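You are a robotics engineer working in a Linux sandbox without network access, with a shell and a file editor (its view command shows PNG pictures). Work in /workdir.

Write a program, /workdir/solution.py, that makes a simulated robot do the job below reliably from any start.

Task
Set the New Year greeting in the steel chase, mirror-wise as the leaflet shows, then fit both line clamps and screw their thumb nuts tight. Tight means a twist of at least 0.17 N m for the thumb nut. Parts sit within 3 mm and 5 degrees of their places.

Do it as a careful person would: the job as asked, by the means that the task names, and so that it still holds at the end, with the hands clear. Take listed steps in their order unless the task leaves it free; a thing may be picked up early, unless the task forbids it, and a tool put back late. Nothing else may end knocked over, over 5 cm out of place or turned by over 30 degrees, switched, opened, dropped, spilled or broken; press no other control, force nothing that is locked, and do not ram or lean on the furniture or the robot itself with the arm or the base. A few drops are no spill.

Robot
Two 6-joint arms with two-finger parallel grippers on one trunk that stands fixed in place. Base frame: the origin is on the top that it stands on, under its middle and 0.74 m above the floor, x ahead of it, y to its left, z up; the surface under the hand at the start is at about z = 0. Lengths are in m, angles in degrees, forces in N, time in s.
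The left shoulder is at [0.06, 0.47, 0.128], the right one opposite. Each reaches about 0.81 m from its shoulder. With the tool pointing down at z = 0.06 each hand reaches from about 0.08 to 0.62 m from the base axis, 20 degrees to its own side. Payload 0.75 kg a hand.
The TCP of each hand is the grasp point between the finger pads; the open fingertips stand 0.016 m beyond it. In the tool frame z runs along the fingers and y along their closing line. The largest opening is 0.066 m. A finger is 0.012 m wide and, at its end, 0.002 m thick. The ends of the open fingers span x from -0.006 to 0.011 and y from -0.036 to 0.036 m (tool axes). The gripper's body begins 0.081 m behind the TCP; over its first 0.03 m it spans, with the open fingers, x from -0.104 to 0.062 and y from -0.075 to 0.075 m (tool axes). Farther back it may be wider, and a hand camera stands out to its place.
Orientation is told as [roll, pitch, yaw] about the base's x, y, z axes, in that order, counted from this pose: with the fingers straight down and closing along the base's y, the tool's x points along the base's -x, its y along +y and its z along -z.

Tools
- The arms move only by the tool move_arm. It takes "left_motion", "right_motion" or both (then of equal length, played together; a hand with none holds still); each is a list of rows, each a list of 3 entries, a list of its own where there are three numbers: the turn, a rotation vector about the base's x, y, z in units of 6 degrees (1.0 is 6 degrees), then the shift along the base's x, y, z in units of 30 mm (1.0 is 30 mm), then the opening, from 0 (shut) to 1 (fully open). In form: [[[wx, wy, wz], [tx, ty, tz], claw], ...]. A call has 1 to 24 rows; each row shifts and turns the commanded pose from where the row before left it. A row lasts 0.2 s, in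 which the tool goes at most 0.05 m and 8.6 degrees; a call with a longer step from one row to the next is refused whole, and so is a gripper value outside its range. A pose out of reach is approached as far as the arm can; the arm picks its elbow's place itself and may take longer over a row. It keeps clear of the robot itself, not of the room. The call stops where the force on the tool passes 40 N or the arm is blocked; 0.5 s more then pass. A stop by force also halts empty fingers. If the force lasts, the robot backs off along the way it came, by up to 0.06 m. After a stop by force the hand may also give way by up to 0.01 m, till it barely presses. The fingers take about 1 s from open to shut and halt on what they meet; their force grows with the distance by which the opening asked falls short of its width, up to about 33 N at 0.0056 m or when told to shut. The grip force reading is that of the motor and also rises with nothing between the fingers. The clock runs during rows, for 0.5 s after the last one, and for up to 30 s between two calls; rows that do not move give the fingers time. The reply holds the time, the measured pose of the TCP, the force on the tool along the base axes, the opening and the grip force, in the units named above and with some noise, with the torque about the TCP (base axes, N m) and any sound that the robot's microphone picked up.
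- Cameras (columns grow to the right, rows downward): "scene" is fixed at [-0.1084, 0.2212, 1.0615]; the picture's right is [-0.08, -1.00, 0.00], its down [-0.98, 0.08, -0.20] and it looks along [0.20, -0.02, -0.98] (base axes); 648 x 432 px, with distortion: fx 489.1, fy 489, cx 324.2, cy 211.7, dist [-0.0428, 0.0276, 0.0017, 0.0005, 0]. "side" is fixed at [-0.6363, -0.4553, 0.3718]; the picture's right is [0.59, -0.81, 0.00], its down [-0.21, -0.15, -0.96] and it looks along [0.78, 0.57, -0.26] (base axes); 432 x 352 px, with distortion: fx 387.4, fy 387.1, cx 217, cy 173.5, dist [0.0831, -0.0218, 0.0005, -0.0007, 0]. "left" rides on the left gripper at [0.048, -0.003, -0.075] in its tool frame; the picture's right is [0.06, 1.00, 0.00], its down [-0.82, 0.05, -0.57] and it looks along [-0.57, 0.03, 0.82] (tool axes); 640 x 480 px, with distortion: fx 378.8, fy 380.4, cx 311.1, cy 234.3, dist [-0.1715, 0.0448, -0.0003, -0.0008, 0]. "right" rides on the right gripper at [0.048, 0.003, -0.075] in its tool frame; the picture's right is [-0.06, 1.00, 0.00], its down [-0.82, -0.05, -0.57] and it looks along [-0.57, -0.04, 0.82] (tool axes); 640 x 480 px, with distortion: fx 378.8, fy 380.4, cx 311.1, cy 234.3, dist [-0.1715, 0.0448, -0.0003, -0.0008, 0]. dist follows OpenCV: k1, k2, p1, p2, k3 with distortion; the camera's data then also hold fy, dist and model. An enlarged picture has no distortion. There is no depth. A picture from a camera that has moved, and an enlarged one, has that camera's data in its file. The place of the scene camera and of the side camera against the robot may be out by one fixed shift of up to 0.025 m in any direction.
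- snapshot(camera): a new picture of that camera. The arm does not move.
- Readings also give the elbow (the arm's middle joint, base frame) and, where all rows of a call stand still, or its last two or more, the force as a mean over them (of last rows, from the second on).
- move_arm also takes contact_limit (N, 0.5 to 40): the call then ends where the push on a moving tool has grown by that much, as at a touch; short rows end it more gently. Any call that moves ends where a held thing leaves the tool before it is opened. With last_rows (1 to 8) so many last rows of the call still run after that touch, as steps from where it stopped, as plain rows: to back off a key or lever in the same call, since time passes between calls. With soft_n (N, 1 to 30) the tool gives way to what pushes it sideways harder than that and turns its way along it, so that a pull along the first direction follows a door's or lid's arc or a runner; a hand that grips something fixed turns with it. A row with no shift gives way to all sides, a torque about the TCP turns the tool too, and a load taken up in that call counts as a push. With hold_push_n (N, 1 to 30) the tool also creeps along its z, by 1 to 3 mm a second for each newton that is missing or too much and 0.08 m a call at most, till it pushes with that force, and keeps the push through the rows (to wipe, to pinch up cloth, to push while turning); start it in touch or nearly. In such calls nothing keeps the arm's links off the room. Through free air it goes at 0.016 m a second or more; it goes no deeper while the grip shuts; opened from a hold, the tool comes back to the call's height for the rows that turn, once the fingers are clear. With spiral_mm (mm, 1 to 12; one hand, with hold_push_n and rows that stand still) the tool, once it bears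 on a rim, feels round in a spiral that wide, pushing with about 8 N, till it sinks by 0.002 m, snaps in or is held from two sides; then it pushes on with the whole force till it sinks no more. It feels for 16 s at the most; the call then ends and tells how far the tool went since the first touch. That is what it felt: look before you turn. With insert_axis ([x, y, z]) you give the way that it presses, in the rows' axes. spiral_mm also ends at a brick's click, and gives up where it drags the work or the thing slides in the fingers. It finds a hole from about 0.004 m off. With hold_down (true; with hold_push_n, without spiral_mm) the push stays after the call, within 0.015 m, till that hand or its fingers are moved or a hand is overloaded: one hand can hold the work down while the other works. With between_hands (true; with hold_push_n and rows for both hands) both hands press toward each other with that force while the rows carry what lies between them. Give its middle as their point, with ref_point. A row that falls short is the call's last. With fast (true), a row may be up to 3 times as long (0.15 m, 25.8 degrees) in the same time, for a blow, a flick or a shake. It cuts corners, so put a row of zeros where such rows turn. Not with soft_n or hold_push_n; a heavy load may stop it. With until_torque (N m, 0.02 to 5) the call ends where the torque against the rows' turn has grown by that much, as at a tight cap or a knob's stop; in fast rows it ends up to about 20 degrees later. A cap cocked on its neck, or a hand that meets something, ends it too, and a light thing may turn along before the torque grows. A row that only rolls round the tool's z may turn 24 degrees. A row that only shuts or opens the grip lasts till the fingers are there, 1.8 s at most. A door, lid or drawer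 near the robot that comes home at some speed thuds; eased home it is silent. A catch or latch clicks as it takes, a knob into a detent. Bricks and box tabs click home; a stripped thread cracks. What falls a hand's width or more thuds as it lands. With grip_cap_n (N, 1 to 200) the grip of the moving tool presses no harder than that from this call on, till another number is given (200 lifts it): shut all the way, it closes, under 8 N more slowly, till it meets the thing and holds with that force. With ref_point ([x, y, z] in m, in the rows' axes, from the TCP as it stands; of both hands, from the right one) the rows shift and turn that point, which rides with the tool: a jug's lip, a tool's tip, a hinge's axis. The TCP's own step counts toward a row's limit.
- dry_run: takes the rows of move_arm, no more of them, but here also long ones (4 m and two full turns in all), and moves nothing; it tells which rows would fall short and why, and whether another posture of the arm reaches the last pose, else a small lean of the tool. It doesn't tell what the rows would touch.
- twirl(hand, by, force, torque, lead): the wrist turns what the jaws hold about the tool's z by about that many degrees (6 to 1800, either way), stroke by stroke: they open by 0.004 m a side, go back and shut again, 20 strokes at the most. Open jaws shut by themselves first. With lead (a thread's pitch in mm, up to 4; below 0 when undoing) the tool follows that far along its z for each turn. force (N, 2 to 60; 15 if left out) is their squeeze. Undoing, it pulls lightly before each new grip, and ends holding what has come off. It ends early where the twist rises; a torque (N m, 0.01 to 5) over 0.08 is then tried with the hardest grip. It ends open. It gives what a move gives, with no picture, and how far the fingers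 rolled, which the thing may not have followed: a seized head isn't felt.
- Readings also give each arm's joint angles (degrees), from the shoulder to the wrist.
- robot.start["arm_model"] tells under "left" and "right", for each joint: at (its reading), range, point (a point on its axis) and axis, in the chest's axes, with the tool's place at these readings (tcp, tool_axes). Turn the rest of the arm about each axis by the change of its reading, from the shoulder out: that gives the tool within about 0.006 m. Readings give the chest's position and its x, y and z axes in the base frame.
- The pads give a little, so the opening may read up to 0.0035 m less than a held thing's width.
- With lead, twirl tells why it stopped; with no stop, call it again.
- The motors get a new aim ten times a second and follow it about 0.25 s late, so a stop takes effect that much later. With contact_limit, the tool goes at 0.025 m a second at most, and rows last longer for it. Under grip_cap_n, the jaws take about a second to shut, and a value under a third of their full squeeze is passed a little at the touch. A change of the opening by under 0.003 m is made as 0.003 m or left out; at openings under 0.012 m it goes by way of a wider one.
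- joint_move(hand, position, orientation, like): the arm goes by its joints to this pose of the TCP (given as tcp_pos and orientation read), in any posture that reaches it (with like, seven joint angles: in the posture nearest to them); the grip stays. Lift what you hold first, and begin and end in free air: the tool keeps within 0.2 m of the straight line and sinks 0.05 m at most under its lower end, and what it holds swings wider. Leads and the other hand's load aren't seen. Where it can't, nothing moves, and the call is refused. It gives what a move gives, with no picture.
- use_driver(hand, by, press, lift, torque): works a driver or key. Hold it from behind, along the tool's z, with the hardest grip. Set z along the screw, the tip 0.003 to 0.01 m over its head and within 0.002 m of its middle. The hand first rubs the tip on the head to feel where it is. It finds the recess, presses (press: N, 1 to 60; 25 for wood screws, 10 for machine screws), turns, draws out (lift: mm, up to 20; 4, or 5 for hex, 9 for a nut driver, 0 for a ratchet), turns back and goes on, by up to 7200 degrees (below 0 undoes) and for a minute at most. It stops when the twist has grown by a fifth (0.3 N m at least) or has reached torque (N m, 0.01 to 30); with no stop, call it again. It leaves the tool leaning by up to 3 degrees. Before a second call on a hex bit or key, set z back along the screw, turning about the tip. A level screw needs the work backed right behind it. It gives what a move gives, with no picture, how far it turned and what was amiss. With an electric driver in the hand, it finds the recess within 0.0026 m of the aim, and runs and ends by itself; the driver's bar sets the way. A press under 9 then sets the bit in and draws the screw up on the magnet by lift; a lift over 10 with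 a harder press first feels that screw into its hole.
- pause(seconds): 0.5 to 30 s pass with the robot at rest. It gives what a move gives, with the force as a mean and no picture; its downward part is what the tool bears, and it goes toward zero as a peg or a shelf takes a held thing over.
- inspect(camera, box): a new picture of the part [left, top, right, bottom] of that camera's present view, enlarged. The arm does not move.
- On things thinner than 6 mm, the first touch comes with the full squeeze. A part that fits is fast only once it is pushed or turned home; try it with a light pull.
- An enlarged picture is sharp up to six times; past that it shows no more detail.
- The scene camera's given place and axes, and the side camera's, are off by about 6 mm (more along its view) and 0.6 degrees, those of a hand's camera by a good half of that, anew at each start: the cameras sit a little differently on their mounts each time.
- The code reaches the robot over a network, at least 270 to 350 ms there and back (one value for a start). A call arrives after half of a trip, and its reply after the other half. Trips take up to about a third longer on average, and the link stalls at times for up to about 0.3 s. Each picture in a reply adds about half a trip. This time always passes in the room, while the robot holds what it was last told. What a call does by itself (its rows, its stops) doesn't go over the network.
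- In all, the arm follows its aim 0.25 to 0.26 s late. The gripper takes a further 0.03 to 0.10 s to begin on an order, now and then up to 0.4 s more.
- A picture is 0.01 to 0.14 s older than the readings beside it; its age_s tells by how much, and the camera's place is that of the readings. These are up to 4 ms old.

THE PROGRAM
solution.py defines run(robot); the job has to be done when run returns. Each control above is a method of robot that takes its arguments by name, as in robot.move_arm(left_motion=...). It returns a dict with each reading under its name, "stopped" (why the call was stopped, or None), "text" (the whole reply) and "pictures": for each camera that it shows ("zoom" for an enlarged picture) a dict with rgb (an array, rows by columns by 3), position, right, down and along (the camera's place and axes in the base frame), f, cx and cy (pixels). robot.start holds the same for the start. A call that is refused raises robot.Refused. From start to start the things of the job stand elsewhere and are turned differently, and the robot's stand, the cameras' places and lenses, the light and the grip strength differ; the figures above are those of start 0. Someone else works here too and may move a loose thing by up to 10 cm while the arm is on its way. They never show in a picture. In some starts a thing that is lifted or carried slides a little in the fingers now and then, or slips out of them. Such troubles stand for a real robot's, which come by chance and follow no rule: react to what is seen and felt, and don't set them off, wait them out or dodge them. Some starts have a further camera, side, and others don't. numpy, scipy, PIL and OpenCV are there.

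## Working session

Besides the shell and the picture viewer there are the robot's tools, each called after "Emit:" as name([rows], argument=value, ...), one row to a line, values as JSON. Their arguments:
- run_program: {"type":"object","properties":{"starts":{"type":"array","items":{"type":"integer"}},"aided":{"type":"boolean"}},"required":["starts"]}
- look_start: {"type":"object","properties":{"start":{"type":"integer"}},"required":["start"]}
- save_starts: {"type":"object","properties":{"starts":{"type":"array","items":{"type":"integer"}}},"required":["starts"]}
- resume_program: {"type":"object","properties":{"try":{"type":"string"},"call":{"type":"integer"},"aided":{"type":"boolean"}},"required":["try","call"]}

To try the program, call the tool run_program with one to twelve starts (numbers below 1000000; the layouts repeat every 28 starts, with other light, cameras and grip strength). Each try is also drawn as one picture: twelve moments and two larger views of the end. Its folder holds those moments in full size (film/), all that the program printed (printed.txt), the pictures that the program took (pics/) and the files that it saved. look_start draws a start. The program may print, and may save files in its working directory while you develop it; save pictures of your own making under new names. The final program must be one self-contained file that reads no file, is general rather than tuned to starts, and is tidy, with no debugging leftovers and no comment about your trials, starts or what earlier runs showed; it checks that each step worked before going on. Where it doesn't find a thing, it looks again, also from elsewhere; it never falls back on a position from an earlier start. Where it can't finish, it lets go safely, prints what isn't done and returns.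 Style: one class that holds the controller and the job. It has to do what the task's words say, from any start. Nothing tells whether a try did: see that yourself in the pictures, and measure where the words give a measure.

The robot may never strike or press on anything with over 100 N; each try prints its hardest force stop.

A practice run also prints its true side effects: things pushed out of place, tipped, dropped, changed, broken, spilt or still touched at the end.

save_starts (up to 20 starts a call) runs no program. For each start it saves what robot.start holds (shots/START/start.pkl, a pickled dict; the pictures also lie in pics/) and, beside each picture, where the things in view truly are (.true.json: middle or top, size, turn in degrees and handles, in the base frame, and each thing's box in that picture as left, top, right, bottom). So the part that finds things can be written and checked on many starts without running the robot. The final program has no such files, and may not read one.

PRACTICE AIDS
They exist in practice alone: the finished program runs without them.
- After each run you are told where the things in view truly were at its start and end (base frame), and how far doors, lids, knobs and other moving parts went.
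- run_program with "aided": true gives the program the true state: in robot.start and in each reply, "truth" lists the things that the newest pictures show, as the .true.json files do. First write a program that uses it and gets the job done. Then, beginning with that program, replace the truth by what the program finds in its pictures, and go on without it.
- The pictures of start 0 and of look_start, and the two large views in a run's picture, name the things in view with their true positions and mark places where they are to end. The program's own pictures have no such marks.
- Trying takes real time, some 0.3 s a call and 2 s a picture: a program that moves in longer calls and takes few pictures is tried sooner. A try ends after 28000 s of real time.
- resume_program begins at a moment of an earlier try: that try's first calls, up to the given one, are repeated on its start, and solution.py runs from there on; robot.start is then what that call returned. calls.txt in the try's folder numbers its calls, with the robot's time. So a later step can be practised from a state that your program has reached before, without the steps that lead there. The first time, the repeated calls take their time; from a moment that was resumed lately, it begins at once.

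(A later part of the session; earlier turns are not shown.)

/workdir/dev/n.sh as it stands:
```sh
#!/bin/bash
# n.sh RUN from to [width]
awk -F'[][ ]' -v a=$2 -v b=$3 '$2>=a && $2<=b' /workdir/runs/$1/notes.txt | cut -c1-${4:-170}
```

Emit:
run_program(starts=[1074,1080,1081,1082,1083,1084,1085,1086,1087,1088,1089,1091], aided=true)

```text
start 1074: the program ran to its end; ended at 1069 s after 813 calls; force stops 0; side effects: none; picture: runs/048_start1074/film.png
truly, at the start (base frame, m): steel type chase middle [0.129, 0.009, 0.015], turned -80.0 degrees; blank spacer middle [0.2, -0.188, 0.017], turned -103.0 degrees; letter h type middle [0.185, 0.326, 0.019], turned -90.0 degrees; letter a type middle [0.085, 0.274, 0.019], turned -90.0 degrees; letter p type middle [0.151, -0.177, 0.019], turned -103.0 degrees; letter p type middle [0.035, 0.326, 0.019], turned -90.0 degrees; letter y type middle [0.135, 0.222, 0.019], turned -90.0 degrees; blank spacer middle [0.035, 0.222, 0.017], turned -90.0 degrees; line clamp middle [0.185, 0.251, 0.013], turned -90.0 degrees; star type middle [0.139, -0.228, 0.019], turned -103.0 degrees; figure two type middle [0.188, -0.239, 0.019], turned -103.0 degrees; figure nought type middle [0.078, -0.267, 0.019], turned -103.0 degrees; figure two type middle [0.035, 0.274, 0.019], turned -90.0 degrees; figure seven type middle [0.102, -0.165, 0.019], turned -103.0 degrees; star type middle [0.085, 0.326, 0.019], turned -90.0 degrees; line clamp middle [0.242, -0.227, 0.013], turned -103.0 degrees
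truly, at the end (base frame, m): steel type chase middle [0.129, 0.009, 0.015], turned -80.0 degrees; blank spacer middle [0.158, -0.033, 0.018], turned -80.0 degrees; letter h type middle [0.156, -0.019, 0.02], turned -80.0 degrees; letter a type middle [0.153, -0.002, 0.02], turned -80.0 degrees; letter p type middle [0.15, 0.013, 0.02], turned -80.0 degrees; letter p type middle [0.148, 0.028, 0.02], turned -80.0 degrees; letter y type middle [0.145, 0.043, 0.02], turned -80.0 degrees; blank spacer middle [0.143, 0.056, 0.018], turned -80.0 degrees; line clamp middle [0.138, 0.085, 0.014], turned 100.0 degrees; star type middle [0.102, 0.045, 0.02], turned -80.0 degrees; figure two type middle [0.107, 0.014, 0.02], turned -80.0 degrees; figure nought type middle [0.11, 0.0, 0.02], turned -80.0 degrees; figure two type middle [0.112, -0.013, 0.02], turned -80.0 degrees; figure seven type middle [0.105, 0.027, 0.02], turned -80.0 degrees; star type middle [0.115, -0.032, 0.02], turned -80.0 degrees; line clamp middle [0.121, -0.067, 0.014], turned -80.0 degrees
The greeting is set, both clamps are fitted and both nuts are tight.
worst [1.4 0.  0. ]
cpu 73 setbacks 0 []

start 1080: the program ran to its end; ended at 1101 s after 820 calls; force stops 0; side effects: none; picture: runs/048_start1080/film.png
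truly, at the start (base frame, m): steel type chase middle [0.255, 0.012, 0.015], turned -93.0 degrees; blank spacer middle [0.263, -0.174, 0.017], turned -84.0 degrees; letter h type middle [0.368, 0.337, 0.019], turned -109.0 degrees; letter a type middle [0.256, 0.321, 0.019], turned -109.0 degrees; letter p type middle [0.213, -0.179, 0.019], turned -84.0 degrees; letter p type middle [0.226, 0.387, 0.019], turned -109.0 degrees; letter y type middle [0.286, 0.256, 0.019], turned -109.0 degrees; blank spacer middle [0.192, 0.289, 0.017], turned -109.0 degrees; line clamp middle [0.343, 0.266, 0.013], turned -109.0 degrees; star type middle [0.219, -0.231, 0.019], turned -84.0 degrees; figure two type middle [0.268, -0.226, 0.019], turned -84.0 degrees; figure nought type middle [0.174, -0.288, 0.019], turned -84.0 degrees; figure two type middle [0.209, 0.338, 0.019], turned -109.0 degrees; figure seven type middle [0.164, -0.184, 0.019], turned -84.0 degrees; star type middle [0.273, 0.37, 0.019], turned -109.0 degrees; line clamp middle [0.316, -0.197, 0.013], turned -84.0 degrees
truly, at the end (base frame, m): steel type chase middle [0.255, 0.012, 0.015], turned -93.0 degrees; blank spacer middle [0.273, -0.035, 0.018], turned -93.0 degrees; letter h type middle [0.274, -0.022, 0.02], turned -93.0 degrees; letter a type middle [0.275, -0.005, 0.02], turned -93.0 degrees; letter p type middle [0.277, 0.026, 0.02], turned -93.0 degrees; letter p type middle [0.276, 0.011, 0.02], turned -93.0 degrees; letter y type middle [0.278, 0.041, 0.02], turned -93.0 degrees; blank spacer middle [0.278, 0.054, 0.018], turned -93.0 degrees; line clamp middle [0.28, 0.084, 0.014], turned 87.0 degrees; star type middle [0.232, -0.024, 0.02], turned -93.0 degrees; figure two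 type middle [0.232, -0.006, 0.02], turned -93.0 degrees; figure nought type middle [0.234, 0.008, 0.02], turned -94.0 degrees; figure two type middle [0.234, 0.022, 0.02], turned -93.0 degrees; figure seven type middle [0.235, 0.035, 0.02], turned -93.0 degrees; star type middle [0.236, 0.053, 0.02], turned -93.0 degrees; line clamp middle [0.23, -0.06, 0.014], turned -93.0 degrees
The greeting is set, both clamps are fitted and both nuts are tight.
worst [1.4 1.  0. ]
cpu 69 setbacks 0 []

start 1081: the program ran to its end; ended at 1159 s after 838 calls; force stops 0; side effects: none; picture: runs/048_start1081/film.png
truly, at the start (base frame, m): steel type chase middle [0.209, 0.027, 0.015], turned -80.0 degrees; blank spacer middle [0.255, -0.205, 0.017], turned -107.0 degrees; letter h type middle [0.319, 0.352, 0.019], turned -78.0 degrees; letter a type middle [0.233, 0.28, 0.019], turned -78.0 degrees; letter p type middle [0.207, -0.191, 0.019], turned -107.0 degrees; letter p type middle [0.173, 0.321, 0.019], turned -78.0 degrees; letter y type middle [0.292, 0.24, 0.019], turned -78.0 degrees; blank spacer middle [0.195, 0.219, 0.017], turned -78.0 degrees; line clamp middle [0.335, 0.279, 0.013], turned -78.0 degrees; star type middle [0.192, -0.241, 0.019], turned -107.0 degrees; figure two type middle [0.24, -0.255, 0.019], turned -107.0 degrees; figure nought type middle [0.129, -0.276, 0.019], turned -107.0 degrees; figure two type middle [0.184, 0.27, 0.019], turned -78.0 degrees; figure seven type middle [0.159, -0.176, 0.019], turned -107.0 degrees; star type middle [0.222, 0.331, 0.019], turned -78.0 degrees; line clamp middle [0.295, -0.246, 0.013], turned -107.0 degrees
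truly, at the end (base frame, m): steel type chase middle [0.209, 0.027, 0.015], turned -80.0 degrees; blank spacer middle [0.238, -0.015, 0.018], turned -80.0 degrees; letter h type middle [0.235, -0.002, 0.02], turned -80.0 degrees; letter a type middle [0.232, 0.015, 0.02], turned -80.0 degrees; letter p type middle [0.227, 0.045, 0.02], turned -80.0 degrees; letter p type middle [0.229, 0.031, 0.02], turned -80.0 degrees; letter y type middle [0.225, 0.061, 0.02], turned -80.0 degrees; blank spacer middle [0.222, 0.074, 0.018], turned -80.0 degrees; line clamp middle [0.217, 0.103, 0.014], turned 100.0 degrees; star type middle [0.195, -0.014, 0.02], turned -80.0 degrees; figure two type middle [0.192, 0.004, 0.02], turned -80.0 degrees; figure nought type middle [0.189, 0.018, 0.02], turned -80.0 degrees; figure two type middle [0.187, 0.031, 0.02], turned -80.0 degrees; figure seven type middle [0.184, 0.045, 0.02], turned -81.0 degrees; star type middle [0.181, 0.062, 0.02], turned -80.0 degrees; line clamp middle [0.201, -0.049, 0.014], turned -80.0 degrees
The greeting is set, both clamps are fitted and both nuts are tight.
worst [1.3 1.  0. ]
cpu 84 setbacks 2 ['215:the space is not where it was']

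start 1082: the program ran to its end; ended at 1151 s after 892 calls; force stops 0; side effects: none; picture: runs/048_start1082/film.png
truly, at the start (base frame, m): steel type chase middle [0.219, -0.007, 0.015], turned -56.0 degrees; blank spacer middle [0.232, -0.177, 0.017], turned -89.0 degrees; letter h type middle [0.239, 0.295, 0.019], turned -90.0 degrees; letter a type middle [0.139, 0.244, 0.019], turned -90.0 degrees; letter p type middle [0.182, -0.178, 0.019], turned -89.0 degrees; letter p type middle [0.089, 0.296, 0.019], turned -90.0 degrees; letter y type middle [0.189, 0.191, 0.019], turned -90.0 degrees; blank spacer middle [0.089, 0.192, 0.017], turned -90.0 degrees; line clamp middle [0.239, 0.22, 0.013], turned -90.0 degrees; star type middle [0.183, -0.23, 0.019], turned -89.0 degrees; figure two type middle [0.233, -0.229, 0.019], turned -89.0 degrees; figure nought type middle [0.134, -0.282, 0.019], turned -89.0 degrees; figure two type middle [0.089, 0.244, 0.019], turned -90.0 degrees; figure seven type middle [0.132, -0.178, 0.019], turned -89.0 degrees; star type middle [0.139, 0.296, 0.019], turned -90.0 degrees; line clamp middle [0.283, -0.204, 0.013], turned -89.0 degrees
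truly, at the end (base frame, m): steel type chase middle [0.218, -0.008, 0.015], turned -56.0 degrees; blank spacer middle [0.262, -0.034, 0.018], turned -56.0 degrees; letter h type middle [0.254, -0.023, 0.02], turned -56.0 degrees; letter a type middle [0.244, -0.009, 0.02], turned -54.0 degrees; letter p type middle [0.235, 0.005, 0.02], turned -56.0 degrees; letter p type middle [0.227, 0.017, 0.02], turned -56.0 degrees; letter y type middle [0.219, 0.03, 0.02], turned -56.0 degrees; blank spacer middle [0.211, 0.041, 0.018], turned -56.0 degrees; line clamp middle [0.242, -0.081, 0.014], turned -56.0 degrees; star type middle [0.179, 0.014, 0.02], turned -56.0 degrees; figure two type middle [0.196, -0.012, 0.02], turned -56.0 degrees; figure nought type middle [0.204, -0.024, 0.02], turned -56.0 degrees; figure two type middle [0.212, -0.035, 0.02], turned -56.0 degrees; figure seven type middle [0.189, -0.001, 0.02], turned -56.0 degrees; star type middle [0.222, -0.05, 0.02], turned -56.0 degrees; line clamp middle [0.195, 0.065, 0.014], turned 123.0 degrees
The greeting is set, both clamps are fitted and both nuts are tight.
worst [1.7 2.  0. ]
cpu 87 setbacks 4 ['419:the fingers do not get into place', '433:the fingers do not get into place', '447:the fingers do not get into place']

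start 1083: the program ran to its end; ended at 1073 s after 820 calls; force stops 0; side effects: none; picture: runs/048_start1083/film.png
truly, at the start (base frame, m): steel type chase middle [0.204, 0.023, 0.015], turned -65.0 degrees; blank spacer middle [0.233, -0.197, 0.017], turned -94.0 degrees; letter h type middle [0.317, 0.305, 0.019], turned -106.0 degrees; letter a type middle [0.207, 0.282, 0.019], turned -106.0 degrees; letter p type middle [0.183, -0.194, 0.019], turned -94.0 degrees; letter p type middle [0.173, 0.345, 0.019], turned -106.0 degrees; letter y type middle [0.241, 0.218, 0.019], turned -106.0 degrees; blank spacer middle [0.145, 0.245, 0.017], turned -106.0 degrees; line clamp middle [0.297, 0.233, 0.013], turned -106.0 degrees; star type middle [0.179, -0.246, 0.019], turned -94.0 degrees; figure two type middle [0.229, -0.249, 0.019], turned -94.0 degrees; figure nought type middle [0.125, -0.294, 0.019], turned -94.0 degrees; figure two type middle [0.159, 0.295, 0.019], turned -106.0 degrees; figure seven type middle [0.133, -0.19, 0.019], turned -94.0 degrees; star type middle [0.221, 0.332, 0.019], turned -106.0 degrees; line clamp middle [0.281, -0.229, 0.013], turned -94.0 degrees
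truly, at the end (base frame, m): steel type chase middle [0.204, 0.023, 0.015], turned -65.0 degrees; blank spacer middle [0.204, 0.073, 0.018], turned -65.0 degrees; letter h type middle [0.237, 0.002, 0.02], turned -65.0 degrees; letter a type middle [0.23, 0.018, 0.02], turned -65.0 degrees; letter p type middle [0.217, 0.046, 0.02], turned -65.0 degrees; letter p type middle [0.223, 0.032, 0.02], turned -65.0 degrees; letter y type middle [0.21, 0.06, 0.02], turned -65.0 degrees; blank spacer middle [0.243, -0.01, 0.018], turned -65.0 degrees; line clamp middle [0.192, 0.099, 0.014], turned 115.0 degrees; star type middle [0.201, -0.021, 0.02], turned -65.0 degrees; figure two type middle [0.182, 0.022, 0.02], turned -65.0 degrees; figure nought type middle [0.187, 0.009, 0.02], turned -65.0 degrees; figure two type middle [0.194, -0.003, 0.02], turned -65.0 degrees; figure seven type middle [0.176, 0.034, 0.02], turned -65.0 degrees; star type middle [0.169, 0.05, 0.02], turned -65.0 degrees; line clamp middle [0.217, -0.053, 0.014], turned -65.0 degrees
The greeting is set, both clamps are fitted and both nuts are tight.
worst [1.3 0.  0. ]
cpu 79 setbacks 0 []

start 1084: the program ran to its end; ended at 1153 s after 835 calls; force stops 0; side effects: none; picture: runs/048_start1084/film.png
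truly, at the start (base frame, m): steel type chase middle [0.27, 0.054, 0.015], turned -88.0 degrees; blank spacer middle [0.172, -0.105, 0.017], turned -91.0 degrees; letter h type middle [0.324, 0.351, 0.019], turned -94.0 degrees; letter a type middle [0.22, 0.306, 0.019], turned -94.0 degrees; letter p type middle [0.122, -0.104, 0.019], turned -91.0 degrees; letter p type middle [0.174, 0.361, 0.019], turned -94.0 degrees; letter y type middle [0.267, 0.251, 0.019], turned -94.0 degrees; blank spacer middle [0.167, 0.258, 0.017], turned -94.0 degrees; line clamp middle [0.318, 0.276, 0.013], turned -94.0 degrees; star type middle [0.121, -0.156, 0.019], turned -91.0 degrees; figure two type middle [0.171, -0.157, 0.019], turned -91.0 degrees; figure nought type middle [0.07, -0.206, 0.019], turned -91.0 degrees; figure two type middle [0.17, 0.309, 0.019], turned -94.0 degrees; figure seven type middle [0.073, -0.103, 0.019], turned -91.0 degrees; star type middle [0.224, 0.358, 0.019], turned -94.0 degrees; line clamp middle [0.222, -0.134, 0.013], turned -91.0 degrees
truly, at the end (base frame, m): steel type chase middle [0.27, 0.054, 0.015], turned -88.0 degrees; blank spacer middle [0.289, 0.098, 0.018], turned -88.0 degrees; letter h type middle [0.292, 0.022, 0.02], turned -88.0 degrees; letter a type middle [0.292, 0.039, 0.02], turned -88.0 degrees; letter p type middle [0.291, 0.055, 0.02], turned -88.0 degrees; letter p type middle [0.291, 0.07, 0.02], turned -88.0 degrees; letter y type middle [0.29, 0.085, 0.02], turned -88.0 degrees; blank spacer middle [0.293, 0.008, 0.018], turned -88.0 degrees; line clamp middle [0.288, 0.127, 0.014], turned 92.0 degrees; star type middle [0.251, 0.015, 0.02], turned -88.0 degrees; figure two type middle [0.25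, 0.034, 0.02], turned -88.0 degrees; figure nought type middle [0.249, 0.047, 0.02], turned -88.0 degrees; figure two type middle [0.248, 0.061, 0.02], turned -88.0 degrees; figure seven type middle [0.248, 0.075, 0.02], turned -88.0 degrees; star type middle [0.247, 0.092, 0.02], turned -88.0 degrees; line clamp middle [0.252, -0.02, 0.014], turned -88.0 degrees
The greeting is set, both clamps are fitted and both nuts are tight.
worst [1.4 0.  0. ]
cpu 96 setbacks 2 ['153:the left arm does not get there', '365:the star is not where it was']

start 1085: the program ran to its end; ended at 1085 s after 835 calls; force stops 0; side effects: none; picture: runs/048_start1085/film.png
truly, at the start (base frame, m): steel type chase middle [0.266, 0.018, 0.015], turned -103.0 degrees; blank spacer middle [0.221, -0.188, 0.017], turned -95.0 degrees; letter h type middle [0.333, 0.339, 0.019], turned -97.0 degrees; letter a type middle [0.227, 0.299, 0.019], turned -97.0 degrees; letter p type middle [0.171, -0.184, 0.019], turned -95.0 degrees; letter p type middle [0.184, 0.357, 0.019], turned -97.0 degrees; letter y type middle [0.271, 0.242, 0.019], turned -97.0 degrees; blank spacer middle [0.172, 0.253, 0.017], turned -97.0 degrees; line clamp middle [0.324, 0.265, 0.013], turned -97.0 degrees; star type middle [0.166, -0.235, 0.019], turned -95.0 degrees; figure two type middle [0.216, -0.24, 0.019], turned -95.0 degrees; figure nought type middle [0.112, -0.283, 0.019], turned -95.0 degrees; figure two type middle [0.178, 0.305, 0.019], turned -97.0 degrees; figure seven type middle [0.121, -0.179, 0.019], turned -95.0 degrees; star type middle [0.233, 0.351, 0.019], turned -97.0 degrees; line clamp middle [0.268, -0.22, 0.013], turned -95.0 degrees
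truly, at the end (base frame, m): steel type chase middle [0.266, 0.018, 0.015], turned -103.0 degrees; blank spacer middle [0.277, -0.032, 0.018], turned -103.0 degrees; letter h type middle [0.28, -0.019, 0.02], turned -103.0 degrees; letter a type middle [0.284, -0.002, 0.02], turned -102.0 degrees; letter p type middle [0.29, 0.028, 0.02], turned -102.0 degrees; letter p type middle [0.287, 0.014, 0.02], turned -102.0 degrees; letter y type middle [0.294, 0.043, 0.02], turned -103.0 degrees; blank spacer middle [0.297, 0.057, 0.018], turned -103.0 degrees; line clamp middle [0.303, 0.084, 0.014], turned 77.0 degrees; star type middle [0.238, -0.014, 0.02], turned -103.0 degrees; figure two type middle [0.242, 0.004, 0.02], turned -103.0 degrees; figure nought type middle [0.245, 0.017, 0.02], turned -103.0 degrees; figure two type middle [0.248, 0.031, 0.02], turned -103.0 degrees; figure seven type middle [0.251, 0.044, 0.02], turned -103.0 degrees; star type middle [0.254, 0.061, 0.02], turned -103.0 degrees; line clamp middle [0.229, -0.05, 0.014], turned -103.0 degrees
The greeting is set, both clamps are fitted and both nuts are tight.
worst [1.4 1.  0. ]
cpu 79 setbacks 0 []

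start 1086: the program ran to its end; ended at 1194 s after 903 calls; force stops 0; side effects: none; picture: runs/048_start1086/film.png
truly, at the start (base frame, m): steel type chase middle [0.222, 0.021, 0.015], turned -74.0 degrees; blank spacer middle [0.189, -0.186, 0.017], turned -74.0 degrees; letter h type middle [0.257, 0.36, 0.019], turned -78.0 degrees; letter a type middle [0.17, 0.288, 0.019], turned -78.0 degrees; letter p type middle [0.141, -0.2, 0.019], turned -74.0 degrees; letter p type middle [0.11, 0.328, 0.019], turned -78.0 degrees; letter y type middle [0.23, 0.248, 0.019], turned -78.0 degrees; blank spacer middle [0.133, 0.227, 0.017], turned -78.0 degrees; line clamp middle [0.273, 0.287, 0.013], turned -78.0 degrees; star type middle [0.155, -0.25, 0.019], turned -74.0 degrees; figure two type middle [0.203, -0.236, 0.019], turned -74.0 degrees; figure nought type middle [0.122, -0.314, 0.019], turned -74.0 degrees; figure two type middle [0.121, 0.278, 0.019], turned -78.0 degrees; figure seven type middle [0.093, -0.214, 0.019], turned -74.0 degrees; star type middle [0.159, 0.339, 0.019], turned -78.0 degrees; line clamp middle [0.244, -0.199, 0.013], turned -74.0 degrees
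truly, at the end (base frame, m): steel type chase middle [0.222, 0.021, 0.015], turned -74.0 degrees; blank spacer middle [0.255, -0.018, 0.018], turned -74.0 degrees; letter h type middle [0.251, -0.005, 0.02], turned -74.0 degrees; letter a type middle [0.246, 0.012, 0.02], turned -74.0 degrees; letter p type middle [0.238, 0.041, 0.02], turned -74.0 degrees; letter p type middle [0.242, 0.027, 0.02], turned -74.0 degrees; letter y type middle [0.234, 0.056, 0.02], turned -74.0 degrees; blank spacer middle [0.23, 0.069, 0.018], turned -74.0 degrees; line clamp middle [0.222, 0.097, 0.014], turned 105.0 degrees; star type middle [0.212, -0.021, 0.02], turned -74.0 degrees; figure two type middle [0.2, 0.023, 0.02], turned -74.0 degrees; figure nought type middle [0.204, 0.01, 0.02], turned -74.0 degrees; figure two type middle [0.207, -0.004, 0.02], turned -74.0 degrees; figure seven type middle [0.196, 0.036, 0.02], turned -74.0 degrees; star type middle [0.191, 0.053, 0.02], turned -74.0 degrees; line clamp middle [0.222, -0.056, 0.014], turned -74.0 degrees
The greeting is set, both clamps are fitted and both nuts are tight.
worst [1.1 1.  0. ]
cpu 86 setbacks 1 []

start 1087: the program ran to its end; ended at 1292 s after 947 calls; force stops 0; side effects: none; picture: runs/048_start1087/film.png
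truly, at the start (base frame, m): steel type chase middle [0.167, 0.0, 0.015], turned -95.0 degrees; blank spacer middle [0.168, -0.203, 0.017], turned -108.0 degrees; letter h type middle [0.202, 0.308, 0.019], turned -90.0 degrees; letter a type middle [0.102, 0.256, 0.019], turned -90.0 degrees; letter p type middle [0.121, -0.187, 0.019], turned -108.0 degrees; letter p type middle [0.052, 0.308, 0.019], turned -90.0 degrees; letter y type middle [0.152, 0.204, 0.019], turned -90.0 degrees; blank spacer middle [0.052, 0.204, 0.017], turned -90.0 degrees; line clamp middle [0.202, 0.234, 0.013], turned -90.0 degrees; star type middle [0.104, -0.237, 0.019], turned -108.0 degrees; figure two type middle [0.152, -0.252, 0.019], turned -108.0 degrees; figure nought type middle [0.041, -0.271, 0.019], turned -108.0 degrees; figure two type middle [0.052, 0.256, 0.019], turned -90.0 degrees; figure seven type middle [0.073, -0.172, 0.019], turned -108.0 degrees; star type middle [0.102, 0.308, 0.019], turned -90.0 degrees; line clamp middle [0.207, -0.245, 0.013], turned -108.0 degrees
truly, at the end (base frame, m): steel type chase middle [0.167, 0.001, 0.015], turned -95.0 degrees; blank spacer middle [0.184, -0.047, 0.018], turned -95.0 degrees; letter h type middle [0.185, -0.034, 0.02], turned -95.0 degrees; letter a type middle [0.186, -0.017, 0.02], turned -95.0 degrees; letter p type middle [0.188, -0.001, 0.02], turned -95.0 degrees; letter p type middle [0.189, 0.014, 0.02], turned -95.0 degrees; letter y type middle [0.19, 0.029, 0.02], turned -94.0 degrees; blank spacer middle [0.192, 0.043, 0.018], turned -95.0 degrees; line clamp middle [0.194, 0.072, 0.014], turned 85.0 degrees; star type middle [0.15, 0.042, 0.02], turned -96.0 degrees; figure two type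 middle [0.147, 0.011, 0.02], turned -96.0 degrees; figure nought type middle [0.146, -0.003, 0.02], turned -96.0 degrees; figure two type middle [0.144, -0.017, 0.02], turned -96.0 degrees; figure seven type middle [0.148, 0.024, 0.02], turned -96.0 degrees; star type middle [0.142, -0.035, 0.02], turned -95.0 degrees; line clamp middle [0.139, -0.071, 0.014], turned -95.0 degrees
The greeting is set, both clamps are fitted and both nuts are tight.
worst [1.6 1.  0. ]
cpu 98 setbacks 3 ['230:the Y is not where it was']

start 1088: the program ran to its end; ended at 1076 s after 855 calls; force stops 1, the hardest at 80 N; side effects: none; picture: runs/048_start1088/film.png
truly, at the start (base frame, m): steel type chase middle [0.208, -0.033, 0.015], turned -82.0 degrees; blank spacer middle [0.152, -0.216, 0.017], turned -87.0 degrees; letter h type middle [0.212, 0.332, 0.019], turned -68.0 degrees; letter a type middle [0.138, 0.247, 0.019], turned -68.0 degrees; letter p type middle [0.102, -0.218, 0.019], turned -87.0 degrees; letter p type middle [0.073, 0.277, 0.019], turned -68.0 degrees; letter y type middle [0.204, 0.217, 0.019], turned -68.0 degrees; blank spacer middle [0.111, 0.18, 0.017], turned -68.0 degrees; line clamp middle [0.24, 0.262, 0.013], turned -68.0 degrees; star type middle [0.104, -0.27, 0.019], turned -87.0 degrees; figure two type middle [0.154, -0.268, 0.019], turned -87.0 degrees; figure nought type middle [0.057, -0.325, 0.019], turned -87.0 degrees; figure two type middle [0.092, 0.228, 0.019], turned -68.0 degrees; figure seven type middle [0.052, -0.221, 0.019], turned -87.0 degrees; star type middle [0.119, 0.295, 0.019], turned -68.0 degrees; line clamp middle [0.203, -0.241, 0.013], turned -87.0 degrees
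truly, at the end (base frame, m): steel type chase middle [0.21, -0.035, 0.015], turned -83.0 degrees; blank spacer middle [0.237, -0.078, 0.018], turned -83.0 degrees; letter h type middle [0.236, -0.064, 0.02], turned -83.0 degrees; letter a type middle [0.233, -0.047, 0.02], turned -83.0 degrees; letter p type middle [0.231, -0.031, 0.02], turned -83.0 degrees; letter p type middle [0.229, -0.016, 0.02], turned -83.0 degrees; letter y type middle [0.227, -0.001, 0.02], turned -83.0 degrees; blank spacer middle [0.225, 0.012, 0.018], turned -83.0 degrees; line clamp middle [0.222, 0.04, 0.014], turned 97.0 degrees; star type middle [0.185, 0.001, 0.02], turned -83.0 degrees; figure two type middle [0.189, -0.03, 0.02], turned -83.0 degrees; figure nought type middle [0.191, -0.044, 0.02], turned -83.0 degrees; figure two type middle [0.192, -0.058, 0.02], turned -83.0 degrees; figure seven type middle [0.187, -0.017, 0.02], turned -82.0 degrees; star type middle [0.195, -0.077, 0.02], turned -83.0 degrees; line clamp middle [0.199, -0.111, 0.014], turned -83.0 degrees
The greeting is set, both clamps are fitted and both nuts are tight.
worst [1.8 1.  0. ]
cpu 73 setbacks 1 ['631:stopped in row 1 (left hand): the force on the too']

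start 1089: the program ran to its end; ended at 1085 s after 820 calls; force stops 0; side effects: none; picture: runs/048_start1089/film.png
truly, at the start (base frame, m): steel type chase middle [0.16, -0.021, 0.015], turned -114.0 degrees; blank spacer middle [0.196, -0.196, 0.017], turned -91.0 degrees; letter h type middle [0.213, 0.285, 0.019], turned -102.0 degrees; letter a type middle [0.104, 0.255, 0.019], turned -102.0 degrees; letter p type middle [0.146, -0.195, 0.019], turned -91.0 degrees; letter p type middle [0.066, 0.316, 0.019], turned -102.0 degrees; letter y type middle [0.142, 0.193, 0.019], turned -102.0 degrees; blank spacer middle [0.045, 0.214, 0.017], turned -102.0 degrees; line clamp middle [0.197, 0.211, 0.013], turned -102.0 degrees; star type middle [0.145, -0.247, 0.019], turned -91.0 degrees; figure two type middle [0.195, -0.248, 0.019], turned -91.0 degrees; figure nought type middle [0.094, -0.298, 0.019], turned -91.0 degrees; figure two type middle [0.056, 0.265, 0.019], turned -102.0 degrees; figure seven type middle [0.096, -0.194, 0.019], turned -91.0 degrees; star type middle [0.115, 0.306, 0.019], turned -102.0 degrees; line clamp middle [0.246, -0.224, 0.013], turned -91.0 degrees
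truly, at the end (base frame, m): steel type chase middle [0.16, -0.021, 0.015], turned -114.0 degrees; blank spacer middle [0.16, -0.072, 0.018], turned -113.0 degrees; letter h type middle [0.166, -0.059, 0.02], turned -113.0 degrees; letter a type middle [0.173, -0.043, 0.02], turned -114.0 degrees; letter p type middle [0.18, -0.029, 0.02], turned -114.0 degrees; letter p type middle [0.185, -0.016, 0.02], turned -114.0 degrees; letter y type middle [0.192, -0.001, 0.02], turned -113.0 degrees; blank spacer middle [0.197, 0.012, 0.018], turned -114.0 degrees; line clamp middle [0.209, 0.038, 0.014], turned 66.0 degrees; star type middle [0.156, 0.023, 0.02], turned -114.0 degrees; figure two type middle [0.144, -0.005, 0.02], turned -114.0 degrees; figure nought type middle [0.138, -0.018, 0.02], turned -114.0 degrees; figure two type middle [0.133, -0.031, 0.02], turned -114.0 degrees; figure seven type middle [0.149, 0.007, 0.02], turned -114.0 degrees; star type middle [0.125, -0.047, 0.02], turned -114.0 degrees; line clamp middle [0.111, -0.081, 0.014], turned -114.0 degrees
The greeting is set, both clamps are fitted and both nuts are tight.
worst [1.2 1.  0. ]
cpu 76 setbacks 0 []

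start 1091: the program ran to its end; ended at 1198 s after 857 calls; force stops 0; side effects: none; picture: runs/048_start1091/film.png
truly, at the start (base frame, m): steel type chase middle [0.215, -0.01, 0.015], turned -122.0 degrees; blank spacer middle [0.201, -0.195, 0.017], turned -82.0 degrees; letter h type middle [0.288, 0.26, 0.019], turned -108.0 degrees; letter a type middle [0.177, 0.242, 0.019], turned -108.0 degrees; letter p type middle [0.151, -0.202, 0.019], turned -82.0 degrees; letter p type middle [0.145, 0.307, 0.019], turned -108.0 degrees; letter y type middle [0.208, 0.177, 0.019], turned -108.0 degrees; blank spacer middle [0.113, 0.208, 0.017], turned -108.0 degrees; line clamp middle [0.265, 0.189, 0.013], turned -108.0 degrees; star type middle [0.158, -0.253, 0.019], turned -82.0 degrees; figure two type middle [0.208, -0.247, 0.019], turned -82.0 degrees; figure nought type middle [0.116, -0.312, 0.019], turned -82.0 degrees; figure two type middle [0.129, 0.257, 0.019], turned -108.0 degrees; figure seven type middle [0.102, -0.209, 0.019], turned -82.0 degrees; star type middle [0.193, 0.291, 0.019], turned -108.0 degrees; line clamp middle [0.254, -0.216, 0.013], turned -82.0 degrees
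truly, at the end (base frame, m): steel type chase middle [0.215, -0.01, 0.015], turned -122.0 degrees; blank spacer middle [0.209, -0.06, 0.018], turned -122.0 degrees; letter h type middle [0.216, -0.049, 0.02], turned -122.0 degrees; letter a type middle [0.225, -0.034, 0.02], turned -122.0 degrees; letter p type middle [0.233, -0.02, 0.02], turned -122.0 degrees; letter p type middle [0.241, -0.008, 0.02], turned -122.0 degrees; letter y type middle [0.249, 0.005, 0.02], turned -122.0 degrees; blank spacer middle [0.256, 0.016, 0.018], turned -122.0 degrees; line clamp middle [0.272, 0.042, 0.014], turned 58.0 degrees; star type middle [0.177, -0.032, 0.02], turned -123.0 degrees; figure two type middle [0.202, 0.008, 0.02], turned -122.0 degrees; figure nought type middle [0.194, -0.003, 0.02], turned -122.0 degrees; figure two type middle [0.187, -0.015, 0.02], turned -122.0 degrees; figure seven type middle [0.209, 0.02, 0.02], turned -122.0 degrees; star type middle [0.218, 0.035, 0.02], turned -122.0 degrees; line clamp middle [0.159, -0.061, 0.014], turned -122.0 degrees
The greeting is set, both clamps are fitted and both nuts are tight.
worst [1.1 1.  0. ]
cpu 104 setbacks 1 ['370:the 2 is not where it was']
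```

```bash
cd /workdir && dev/n.sh 048_start1088 612 650 170; python - <<'E'
import pickle,numpy as np
np.set_printoptions(precision=1,suppress=True,linewidth=200)
L=pickle.load(open('runs/048_start1088/log.pkl','rb'))['log']
for k in range(622,636):
    n,kw,r=L[k]
    if n=='move_arm':
        m=kw.get('left_motion') or kw.get('right_motion')
        print(k,len(m),{a:b for a,b in kw.items() if 'motion' not in a},'rot',np.sum([x[0] for x in m],0)*6,'sh',np.sum([x[1] for x in m],0)*30,'claw',round(m[-1][2]*66,1),'|',np.array(r['left_tcp_pos'])*1e3,r['left_ft_force'],r['left_opening'],r['stopped'])
    else: print(k,n)
E
```

```text
[612 777s]   arrive [ 0.8 -0.3  0.1] calls 1
[613 778s]   NUT [-86.2  21.2  22.2] chase [210.3 -34.6 -82. ]
[614 784s]   roll False j -162.0 T 0.03 op 23.6
[619 792s]    track chase  OK sh 0.90 vis 0.18 like 1.00 surp 0.3 [ 0.  -0.1  0.  -0.  -0.1  0. ]
[619 792s]    track nut  OK sh 0.82 vis 1.00 like 1.00 surp 0.5 [-0.3  0.1 -0.5  0.   0.   0. ]
[620 794s]   arrive [-0.   0.2  0.2] calls 1
[621 796s]   NUT [-86.3  21.2  21.2] chase [210.2 -34.5 -82. ]
[622 803s]   roll False j -162.0 T -0.0 op 23.2
[627 812s]    track chase  OK sh 0.89 vis 0.17 like 1.00 surp 0.3 [-0.1 -0.   0.1 -0.  -0.  -0. ]
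[627 812s]    track nut  OK sh 0.87 vis 1.00 like 1.00 surp 0.4 [-0.1  0.1 -0.1 -0.1  0.1 -0. ]
[628 814s]   arrive [0.7 0.1 0. ] calls 1
[629 815s]   NUT [-86.3  21.2  20.4] chase [210.2 -34.3 -82. ]
[630 817s] STOP stopped in row 9 (left hand): the torque grew by the amount asked; the commanded pose is n
[630 817s]   roll True j 65.0 T 0.01 op 23.2
[631 818s] STOP stopped in row 1 (left hand): the force on the tool passed its limit at 80 N (the readings
[631 818s] SETBACK stopped in row 1 (left hand): the force on the tool passed its limit at 80 N (the readings are from after the stop); the commanded pose is now the meas
[632 820s] STEP 15 nut
622 23 {'until_torque': 0.13} rot [   8.9    0.9 -319.9] sh [ 0.   0.  -0.9] claw 0.0 | [217.2  55.2  38.7] [-0.7, 2.4, 0.4] 0.0232 None
623 1 {} rot [ 0.  0. -0.] sh [0. 0. 0.] claw 35.6 | [218.2  55.7  38.7] [1.0, -2.7, 2.6] 0.0352 None
624 2 {} rot [-2.2 -0.7  1. ] sh [ 0.5 -4.3 45.4] claw 35.6 | [218.2  54.8  66.8] [0.5, -1.2, -4.5] 0.0352 None
625 joint_move
626 2 {} rot [ 1.2  0.5 -0.2] sh [ -1.1   2.1 -24.3] claw 35.6 | [218.2  55.9  50.4] [0.8, -1.1, 2.9] 0.0352 None
627 snapshot
628 2 {} rot [-0.1  0.1 -0.1] sh [ 0.1 -0.3 -9.6] claw 35.6 | [218.4  54.8  41.1] [-0.5, -1.3, 3.3] 0.0352 None
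629 1 {} rot [ 0.  0. -0.] sh [0. 0. 0.] claw 0.0 | [218.2  55.5  39.6] [1.0, -1.9, 5.0] 0.0238 None
630 23 {'until_torque': 0.13} rot [   8.4    1.  -319.9] sh [ 0.   0.  -0.9] claw 0.0 | [218.5  54.4  39.5] [-1.7, 1.3, 3.2] 0.0232 stopped in row 9 (left hand): the torque grew by the amount asked; the commanded pose is now the measured one
631 1 {} rot [-0. -0. -0.] sh [0. 0. 0.] claw 35.6 | [214.7  55.   39.9] [1.1, -0.8, -0.1] 0.0294 stopped in row 1 (left hand): the force on the tool passed its limit at 80 N (the readings are from after the stop); the commanded pose is now the measured one
632 3 {} rot [-1.2 -0.5  0.2] sh [ 0.5 -0.5 48.2] claw 35.6 | [213.8  57.2  74.4] [-0.9, 0.4, -5.3] 0.0354 None
633 dry_run
634 dry_run
635 dry_run
```

```bash
cd /workdir && dev/n.sh 048_start1082 400 465 150 | grep -v "track"; grep -h -A3 REVIEW runs/048_*/notes.txt | grep -c FAIL; grep -c REVIEW runs/048_*/notes.txt | cut -d: -f2 | tr '\n' ' '
```

```text
[401 533s] STOP stopped in row 2 (left hand): it sank and bears again, or is held from two sides; the comm
[401 533s] TEXT ['the left tool went since the first touch: [0.0012, 0.0005, -0.0087]']
[401 533s]   sunk/2 [ 47.2 -21.6   7.6  -0.5  -1.4  -0.1] err [0. 0. 0.] F [-6.9  1.8  0.2] op 17.2
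[402 534s]   release [ 38.3 -21.1   8.1  -0.2  -0.1  -0. ] err [-0.2 -0.1  0.1] F [20.5 -5.2 -1.2] op 17.2
[405 537s]   PLACED star [-0.6  0.3  0.  -0.1 -0.   0.2] chase [214.1  -5.1 -55.6]
[405 537s] STEP 13 clamp
[406 537s]  plan left clamp cost 0.9 head 180 tilt 0 [232.9 219.6]
[410 545s]    spot [232.9 222.1] 16 clamp:0.97@232,221,7/-90
[419 555s] SETBACK the fingers do not get into place
[419 555s]   arrive [ 4.7 -3.5 -0.6] calls 7
[420 557s] STEP 13 clamp
[421 557s]  plan left clamp cost 1.9 head 180 tilt 0 [232.1 218.8]
[424 560s]    spot [232.1 221.2] 16 clamp:0.98@232,221,7/-90
[433 570s] SETBACK the fingers do not get into place
[433 570s]   arrive [ 3.  -1.9  0.1] calls 7
[434 572s] STEP 13 clamp
[435 572s]  plan left clamp cost 2.9 head 180 tilt 0 [232.1 219.1]
[438 574s]    spot [232.1 221.5] 16 clamp:0.98@232,222,7/-90
[447 585s] SETBACK the fingers do not get into place
[447 585s]   arrive [ 4.  -1.4 -0.2] calls 7
[448 586s] STEP 13 clamp
[452 593s]  plan right clamp cost 3.1 head 180 tilt 0 [ 280.9 -203.3]
[455 597s]    spot [ 280.9 -200.8] 16 clamp:0.98@279,-202,7/-89
[458 602s]   arrive [ 0.3 -0.5  0.6] calls 1
[460 603s]   picked [-0.4  0.  -1.2] op 17.5 N 23.0
0
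13 13 13 14 13 13 13 14 14 13 13 13 
```

```bash
cd /workdir && dev/n.sh 048_start1088 632 720 170 | head -20; grep -n "^63[01]" -A3 runs/048_start1088/calls.txt | cut -c1-400 | head -12; python - <<'E'
import pickle,numpy as np
np.set_printoptions(precision=1,suppress=True,linewidth=200)
L=pickle.load(open('runs/048_start1088/log.pkl','rb'))['log']
for k in (629,630,631,632):
    r=L[k][2]; print(k,{a[5:]:b for a,b in r.items() if a.startswith('left')},r['time_s'], {a:b for a,b in r.items() if not a.startswith(('left','right','chest','time','stopped'))})
E
grep -h "passed its limit at" runs/0*/notes.txt | grep STOP | sed 's/.*limit at \([0-9]*\) N.*/\1/' | sort -n | tr '\n' ' '; grep "passed its limit at [6-9][0-9] N\|passed its limit at [0-9][0-9][0-9] N" runs/0*/notes.txt | grep STOP | cut -c1-130
```

```text
[632 820s] STEP 15 nut
[665 820s]   ARC left (np.int64(-160), np.int64(160))
[669 835s]    track chase  OK sh 0.91 vis 0.17 like 1.00 surp 4.7 [ 2.1  3.4 -0.2  0.2 -0.  -0.7]
[669 835s]    track nut  OK sh 0.90 vis 1.00 like 1.00 surp 2.4 [ 0.7  0.2 -0.7 -0.2  0.2 -0.2]
[670 837s]   arrive [ 1.2  0.4 -0.1] calls 1
[671 838s]   NUT [-86.2  21.2  19.8] chase [212.9 -35.8 -82.9]
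[672 840s] STOP stopped in row 3 (left hand): the torque grew by the amount asked; the commanded pose is n
[672 840s]   roll True j 148.0 T -0.28 op 23.0
[677 846s]    track chase  OK sh 0.90 vis 0.16 like 1.00 surp 1.2 [ 0.3  0.7 -0.5 -0.   0.   0.3]
[677 846s]    track nut  OK sh 0.95 vis 1.00 like 1.00 surp 1.4 [ 0.4 -0.1  0.9 -0.  -0.1 -0. ]
[678 847s]   arrive [-0.3  0.3  0.1] calls 1
[679 848s]   NUT [-86.   21.2  20.8] chase [213.3 -36.  -82.7]
[683 855s]   WRING 0.42 0.08/23.6 0.15/23.4 0.23/23.2 0.42/23.4
[684 856s] STEP 16 nut
[688 863s]  plan right nut cost 0.2 head 60 tilt 0 [ 212.2 -318.5]
[691 866s]    spot [ 212.2 -318.5] 16 nut:0.96@213,-318,7/1
[691 866s]    track nut  OK sh 1.00 vis 1.00 like 1.00 surp 0.2 [-0.  -0.   0.1  0.  -0.   0.4]
[693 869s]    track nut  OK sh 0.98 vis 1.00 like 1.00 surp 1.5 [ 0.2 -0.3  0.7  0.   0.1  0.2]
[694 871s]   arrive [-0.2 -0.   0.9] calls 1
[695 871s]    track nut  OK sh 1.00 vis 1.00 like 1.00 surp 1.1 [-0.1 -0.5  0.7  0.1  0.   0.1]
630:630 817.4 s move_arm
631:631 818.4 s move_arm
632-632 819.8 s move_arm
633-633 820.1 s dry_run
634-634 820.5 s dry_run
629 {'tcp_pos': [0.2182, 0.0555, 0.0396], 'orientation': [-1.3, -0.8, 87.1], 'ft_force': [1.0, -1.9, 5.0], 'mean force': [0.61, -2.53, 4.78], 'ft_torque': [0.21, 0.04, 0.0], 'opening': 0.0238, 'grip_force': 32.0, 'joint angles': [69.8, 24.3, 0.0, 92.9, -1.7, 63.0, 157.6], 'elbow': [0.121, 0.303, 0.377], "joints allow a turn about the tool's z of": [330.0, -10.0]} 814.9 {}
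630 {'tcp_pos': [0.2185, 0.0544, 0.0395], 'orientation': [0.6, -1.4, -5.4], 'ft_force': [-1.7, 1.3, 3.2], 'ft_torque': [-0.2, 0.01, 0.01], 'opening': 0.0232, 'grip_force': 32.3, 'joint angles': [69.8, 24.3, 0.0, 93.0, -1.6, 62.6, 65.1], 'elbow': [0.121, 0.303, 0.377], "joints allow a turn about the tool's z of": [240.0, -110.0]} 817.4 {}
631 {'tcp_pos': [0.2147, 0.055, 0.0399], 'orientation': [0.6, -0.9, -4.6], 'ft_force': [1.1, -0.8, -0.1], 'mean force': [-6.09, 3.62, 3.12], 'ft_torque': [-0.2, -0.11, 0.0], 'opening': 0.0294, 'grip_force': 0.1, 'joint angles': [70.0, 24.2, 0.0, 93.2, -1.2, 62.9, 65.9], 'elbow': [0.1201, 0.3031, 0.377], "joints allow a turn about the tool's z of": [240.0, -110.0]} 818.4 {'stops so far': '1, the hardest at 80 N'}
632 {'tcp_pos': [0.2138, 0.0572, 0.0744], 'orientation': [1.2, -0.5, -5.0], 'ft_force': [-0.9, 0.4, -5.3], 'ft_torque': [-0.16, -0.13, 0.01], 'opening': 0.0354, 'grip_force': 0.2, 'joint angles': [70.0, 21.4, 0.0, 90.4, -1.0, 69.1, 65.3], 'elbow': [0.1159, 0.3151, 0.3859], "joints allow a turn about the tool's z of": [240.0, -110.0]} 819.8 {'stops so far': '1, the hardest at 80 N'}
42 44 44 45 47 48 50 50 50 51 80 runs/048_start1088/notes.txt:[631 818s] STOP stopped in row 1 (left hand): the force on the tool passed its limit at 80 N (the rea
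```

```bash
cd /workdir && python - <<'E'
import pickle,numpy as np
np.set_printoptions(precision=1,suppress=True,linewidth=200)
L=pickle.load(open('runs/048_start1082/log.pkl','rb'))['log']
for k in list(range(398,404))+list(range(407,434)):
    n,kw,r=L[k]
    if n=='move_arm':
        m=kw.get('left_motion') or kw.get('right_motion')
        print(k,len(m),'rot',np.sum([x[0] for x in m],0)*6,'sh',np.sum([x[1] for x in m],0)*30,'|',np.array(r['left_tcp_pos'])*1e3,r['left_orientation'],r['left_ft_force'],r['left_joint angles'][4:])
E
dev/n.sh 048_start1082 470 520 150 | grep -v track
```

```text
399 1 rot [ 2.1  0.5 -0. ] sh [ -0.2   1.8 -29.9] | [220.2 -61.8  44.9] [-1.9, -2.4, -53.2] [1.2, -3.5, 1.3] [1.1, 75.9, 19.4]
400 4 rot [-0.8 -0.1  0.1] sh [ 1.8 -4.2 -2.3] | [221.3 -66.   46.5] [-2.3, -3.3, -53.2] [0.2, -1.8, 2.5] [1.1, 75.3, 19.4]
401 2 rot [-0.  0. -0.] sh [0. 0. 0.] | [222.5 -66.   37.4] [-2.6, -3.8, -53.1] [-2.4, 6.7, 0.2] [1.2, 73.2, 19.2]
402 4 rot [0.9 0.2 0. ] sh [-5.9  7.7  9.3] | [218.  -59.   37.7] [-2.2, -2.5, -53.1] [7.3, -19.8, -1.2] [1.2, 73.8, 19.4]
403 1 rot [ 0. -0. -0.] sh [0. 0. 0.] | [216.9 -57.6  36.6] [-2.1, -2.3, -53.2] [4.2, -13.5, -0.8] [1.3, 73.7, 19.4]
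407 1 rot [-0.  -0.  -0.1] sh [-0.6  0.6  9.2] | [217.7 -59.   75. ] [-2.0, -2.1, -53.3] [-0.2, -0.1, -6.2] [1.2, 80.5, 19.4]
408 20 rot [ -0.7   7.8 146.3] sh [ 17.4 271.1 -26.8] | [234.9 210.3  71.3] [0.1, 3.7, 92.6] [4.7, -7.1, -0.4] [2.6, 54.9, 145.8]
409 2 rot [ 1.4  0.9 -0.2] sh [ -1.4   0.  -26.1] | [236.1 210.7  54.1] [0.2, 3.5, 92.9] [0.2, -1.3, 3.7] [2.7, 51.6, 145.7]
411 2 rot [ 0.3 -0.3 -0.1] sh [ -0.5  -1.8 -15. ] | [235.9 209.8  38.6] [-0.1, 3.3, 92.8] [1.6, 0.6, 4.5] [2.3, 48.4, 146.2]
413 2 rot [-0.4 -0.5  0.1] sh [ 0.9 -2.6 -9. ] | [236.9 207.   28.8] [-0.6, 3.6, 92.8] [1.9, -0.6, 3.7] [2.0, 45.9, 146.6]
414 1 rot [-1.8 -1.2  0.1] sh [ 3.4 -4.6 13.7] | [235.7 206.5  30.9] [-0.8, 4.0, 92.9] [1.5, -1.9, -5.3] [1.9, 45.8, 147.0]
415 1 rot [-0.2 -0.2  0. ] sh [ 2.2 -0.3  9.2] | [237.  205.6  39.3] [-0.8, 4.0, 92.9] [0.5, -1.4, -6.5] [1.9, 47.5, 147.0]
416 1 rot [ 1.7  1.1 -0. ] sh [ -3.4   4.1 -21.2] | [237.1 206.1  30.7] [-0.8, 4.1, 92.9] [-0.7, -2.3, 4.0] [2.1, 45.7, 146.6]
417 1 rot [-0.8 -0.6  0. ] sh [ 2.6 -4.6  7.1] | [236.8 206.   30.3] [-0.8, 4.0, 92.9] [-2.6, 4.0, -2.9] [2.0, 45.7, 146.8]
418 1 rot [-1.  -0.7  0. ] sh [ 1.2 -0.5 14.9] | [237.9 205.6  39.2] [-1.0, 4.1, 92.8] [-1.5, -0.3, -6.0] [1.8, 47.3, 146.9]
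419 1 rot [ 1.8  1.2 -0. ] sh [ -3.3   4.4 -21.3] | [238.3 204.9  31.8] [-1.1, 4.3, 93.1] [-0.8, -1.3, 3.8] [1.9, 45.6, 147.0]
420 4 rot [-1.7 -1.1 -0.3] sh [ 0.9 -1.5 60.6] | [236.7 206.8  79.1] [-1.0, 4.2, 92.7] [-0.3, -1.1, -6.4] [1.7, 55.4, 147.1]
422 1 rot [1.4 1.  0.1] sh [-0.5  0.6 -9.5] | [236.9 206.2  79.4] [-0.9, 4.2, 92.8] [-3.4, 6.4, -0.7] [1.8, 55.4, 147.0]
423 2 rot [ 0.3  0.2 -0. ] sh [ -1.3   1.9 -20.8] | [235.8 206.5  61.4] [-0.8, 4.0, 92.8] [0.9, -1.0, 5.0] [1.8, 52.0, 147.0]
425 2 rot [0.2 0.  0.1] sh [  1.7   0.2 -20.2] | [238.5 206.9  42. ] [-0.9, 4.0, 92.7] [-0.9, 0.2, 3.0] [1.9, 48.1, 146.4]
427 2 rot [-0.1  0.1  0.1] sh [ -1.6  -1.6 -11.4] | [238.4 205.8  30.7] [-0.9, 4.0, 92.7] [0.9, -0.6, 3.6] [2.0, 45.8, 146.4]
428 1 rot [-1.1 -0.7  0.1] sh [ 0.6 -0.8 10. ] | [238.1 206.4  30.8] [-0.8, 3.9, 93.0] [3.3, -3.6, -4.7] [2.0, 45.9, 146.8]
429 1 rot [-0.6 -0.4 -0.2] sh [ 1.7 -3.4 11.7] | [237.6 205.5  39.5] [-1.0, 4.0, 92.8] [-0.7, 0.7, -6.3] [1.7, 47.4, 147.0]
430 1 rot [1.7 1.1 0.1] sh [ -2.    5.1 -21.2] | [237.  205.6  32.2] [-0.9, 4.0, 92.8] [0.3, -0.8, 4.6] [1.9, 46.0, 146.9]
431 1 rot [0.2 0.2 0.1] sh [-0.   0.9  0.7] | [237.  205.8  30.8] [-0.9, 3.9, 93.0] [-2.2, 1.1, 1.4] [1.9, 45.8, 147.0]
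432 1 rot [-1.9 -1.2 -0.1] sh [ 3.4 -4.5 20.1] | [237.2 206.8  39.2] [-0.7, 4.0, 93.0] [-0.1, -0.4, -6.4] [2.1, 47.6, 146.7]
433 1 rot [ 1.7  1.1 -0.1] sh [ -3.9   3.8 -21.2] | [236.9 206.8  31.1] [-0.8, 4.3, 93.0] [1.1, -0.9, 4.6] [2.2, 45.6, 146.6]
[470 620s]   release [-74.2  20.9  12.   -0.2  -0.5 179.9] err [-0.6 -0.2  3.5] F [ 8.7 -9.4  6.7] op 17.5
[473 624s]   PLACED clamp [ 0.3 -0.2 -0.  -0.  -0.4 -0.1] chase [213.2  -5.7 -55.4]
[473 624s] STEP 14 clamp
[477 631s]  plan left clamp cost 6.0 head -0 tilt -16 [231.8 216.5]
[480 636s]    spot [231.8 221.6] 16 
[483 640s]   arrive [-1.3  0.4  0.2] calls 1
[485 642s]   picked [ 1.7  0.  -0.9] op 17.5 N 22.9
[492 652s]   above [ 74.5 -21.9  33.4  -0.2   2.5  -0.3] err [ 0.8 -0.9 -0.2] F [-14.6   4.   -1.5] op 17.5
[494 659s] STOP stopped in row 2 (left hand): it sank and bears again, or is held from two sides; the comm
[494 659s] TEXT ['the left tool went since the first touch: [-0.0009, 0.001, -0.0183]']
[494 659s]   sunk/2 [ 73.3 -21.1  10.9   0.2   1.9  -0. ] err [0. 0. 0.] F [-7.1  1.7  0.5] op 17.5
[495 660s]   release [ 73.5 -21.1  10.9   0.1  -0.    0.1] err [-0.2 -0.1  2.4] F [13.9 -3.9  1.5] op 17.5
[498 663s]   PLACED clamp [-0.8 -0.   0.   0.1  0.1  0.4] chase [213.   -5.1 -55.4]
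[498 663s] STEP 15 nut
[498 663s]  REVIEW space
[505 676s]   PLACED space [ 0.9  0.2 -0.  -0.1 -0.1  0. ] chase [212.8  -5.2 -55.4]
[505 676s]  REVIEW H
[510 680s]   PLACED H [ 0.5  0.3 -0.  -0.1  0.1  0.2] chase [212.8  -5.2 -55.4]
[510 680s]  REVIEW A
[515 684s]   PLACED A [ 0.2  0.   0.  -0.1  0.1  0.8] chase [212.9  -5.2 -55.4]
[515 684s]  REVIEW P
[520 688s]   PLACED P [-0.1  0.2 -0.  -0.2 -0.1  0.2] chase [212.9  -5.4 -55.4]
[520 688s]  REVIEW P
```

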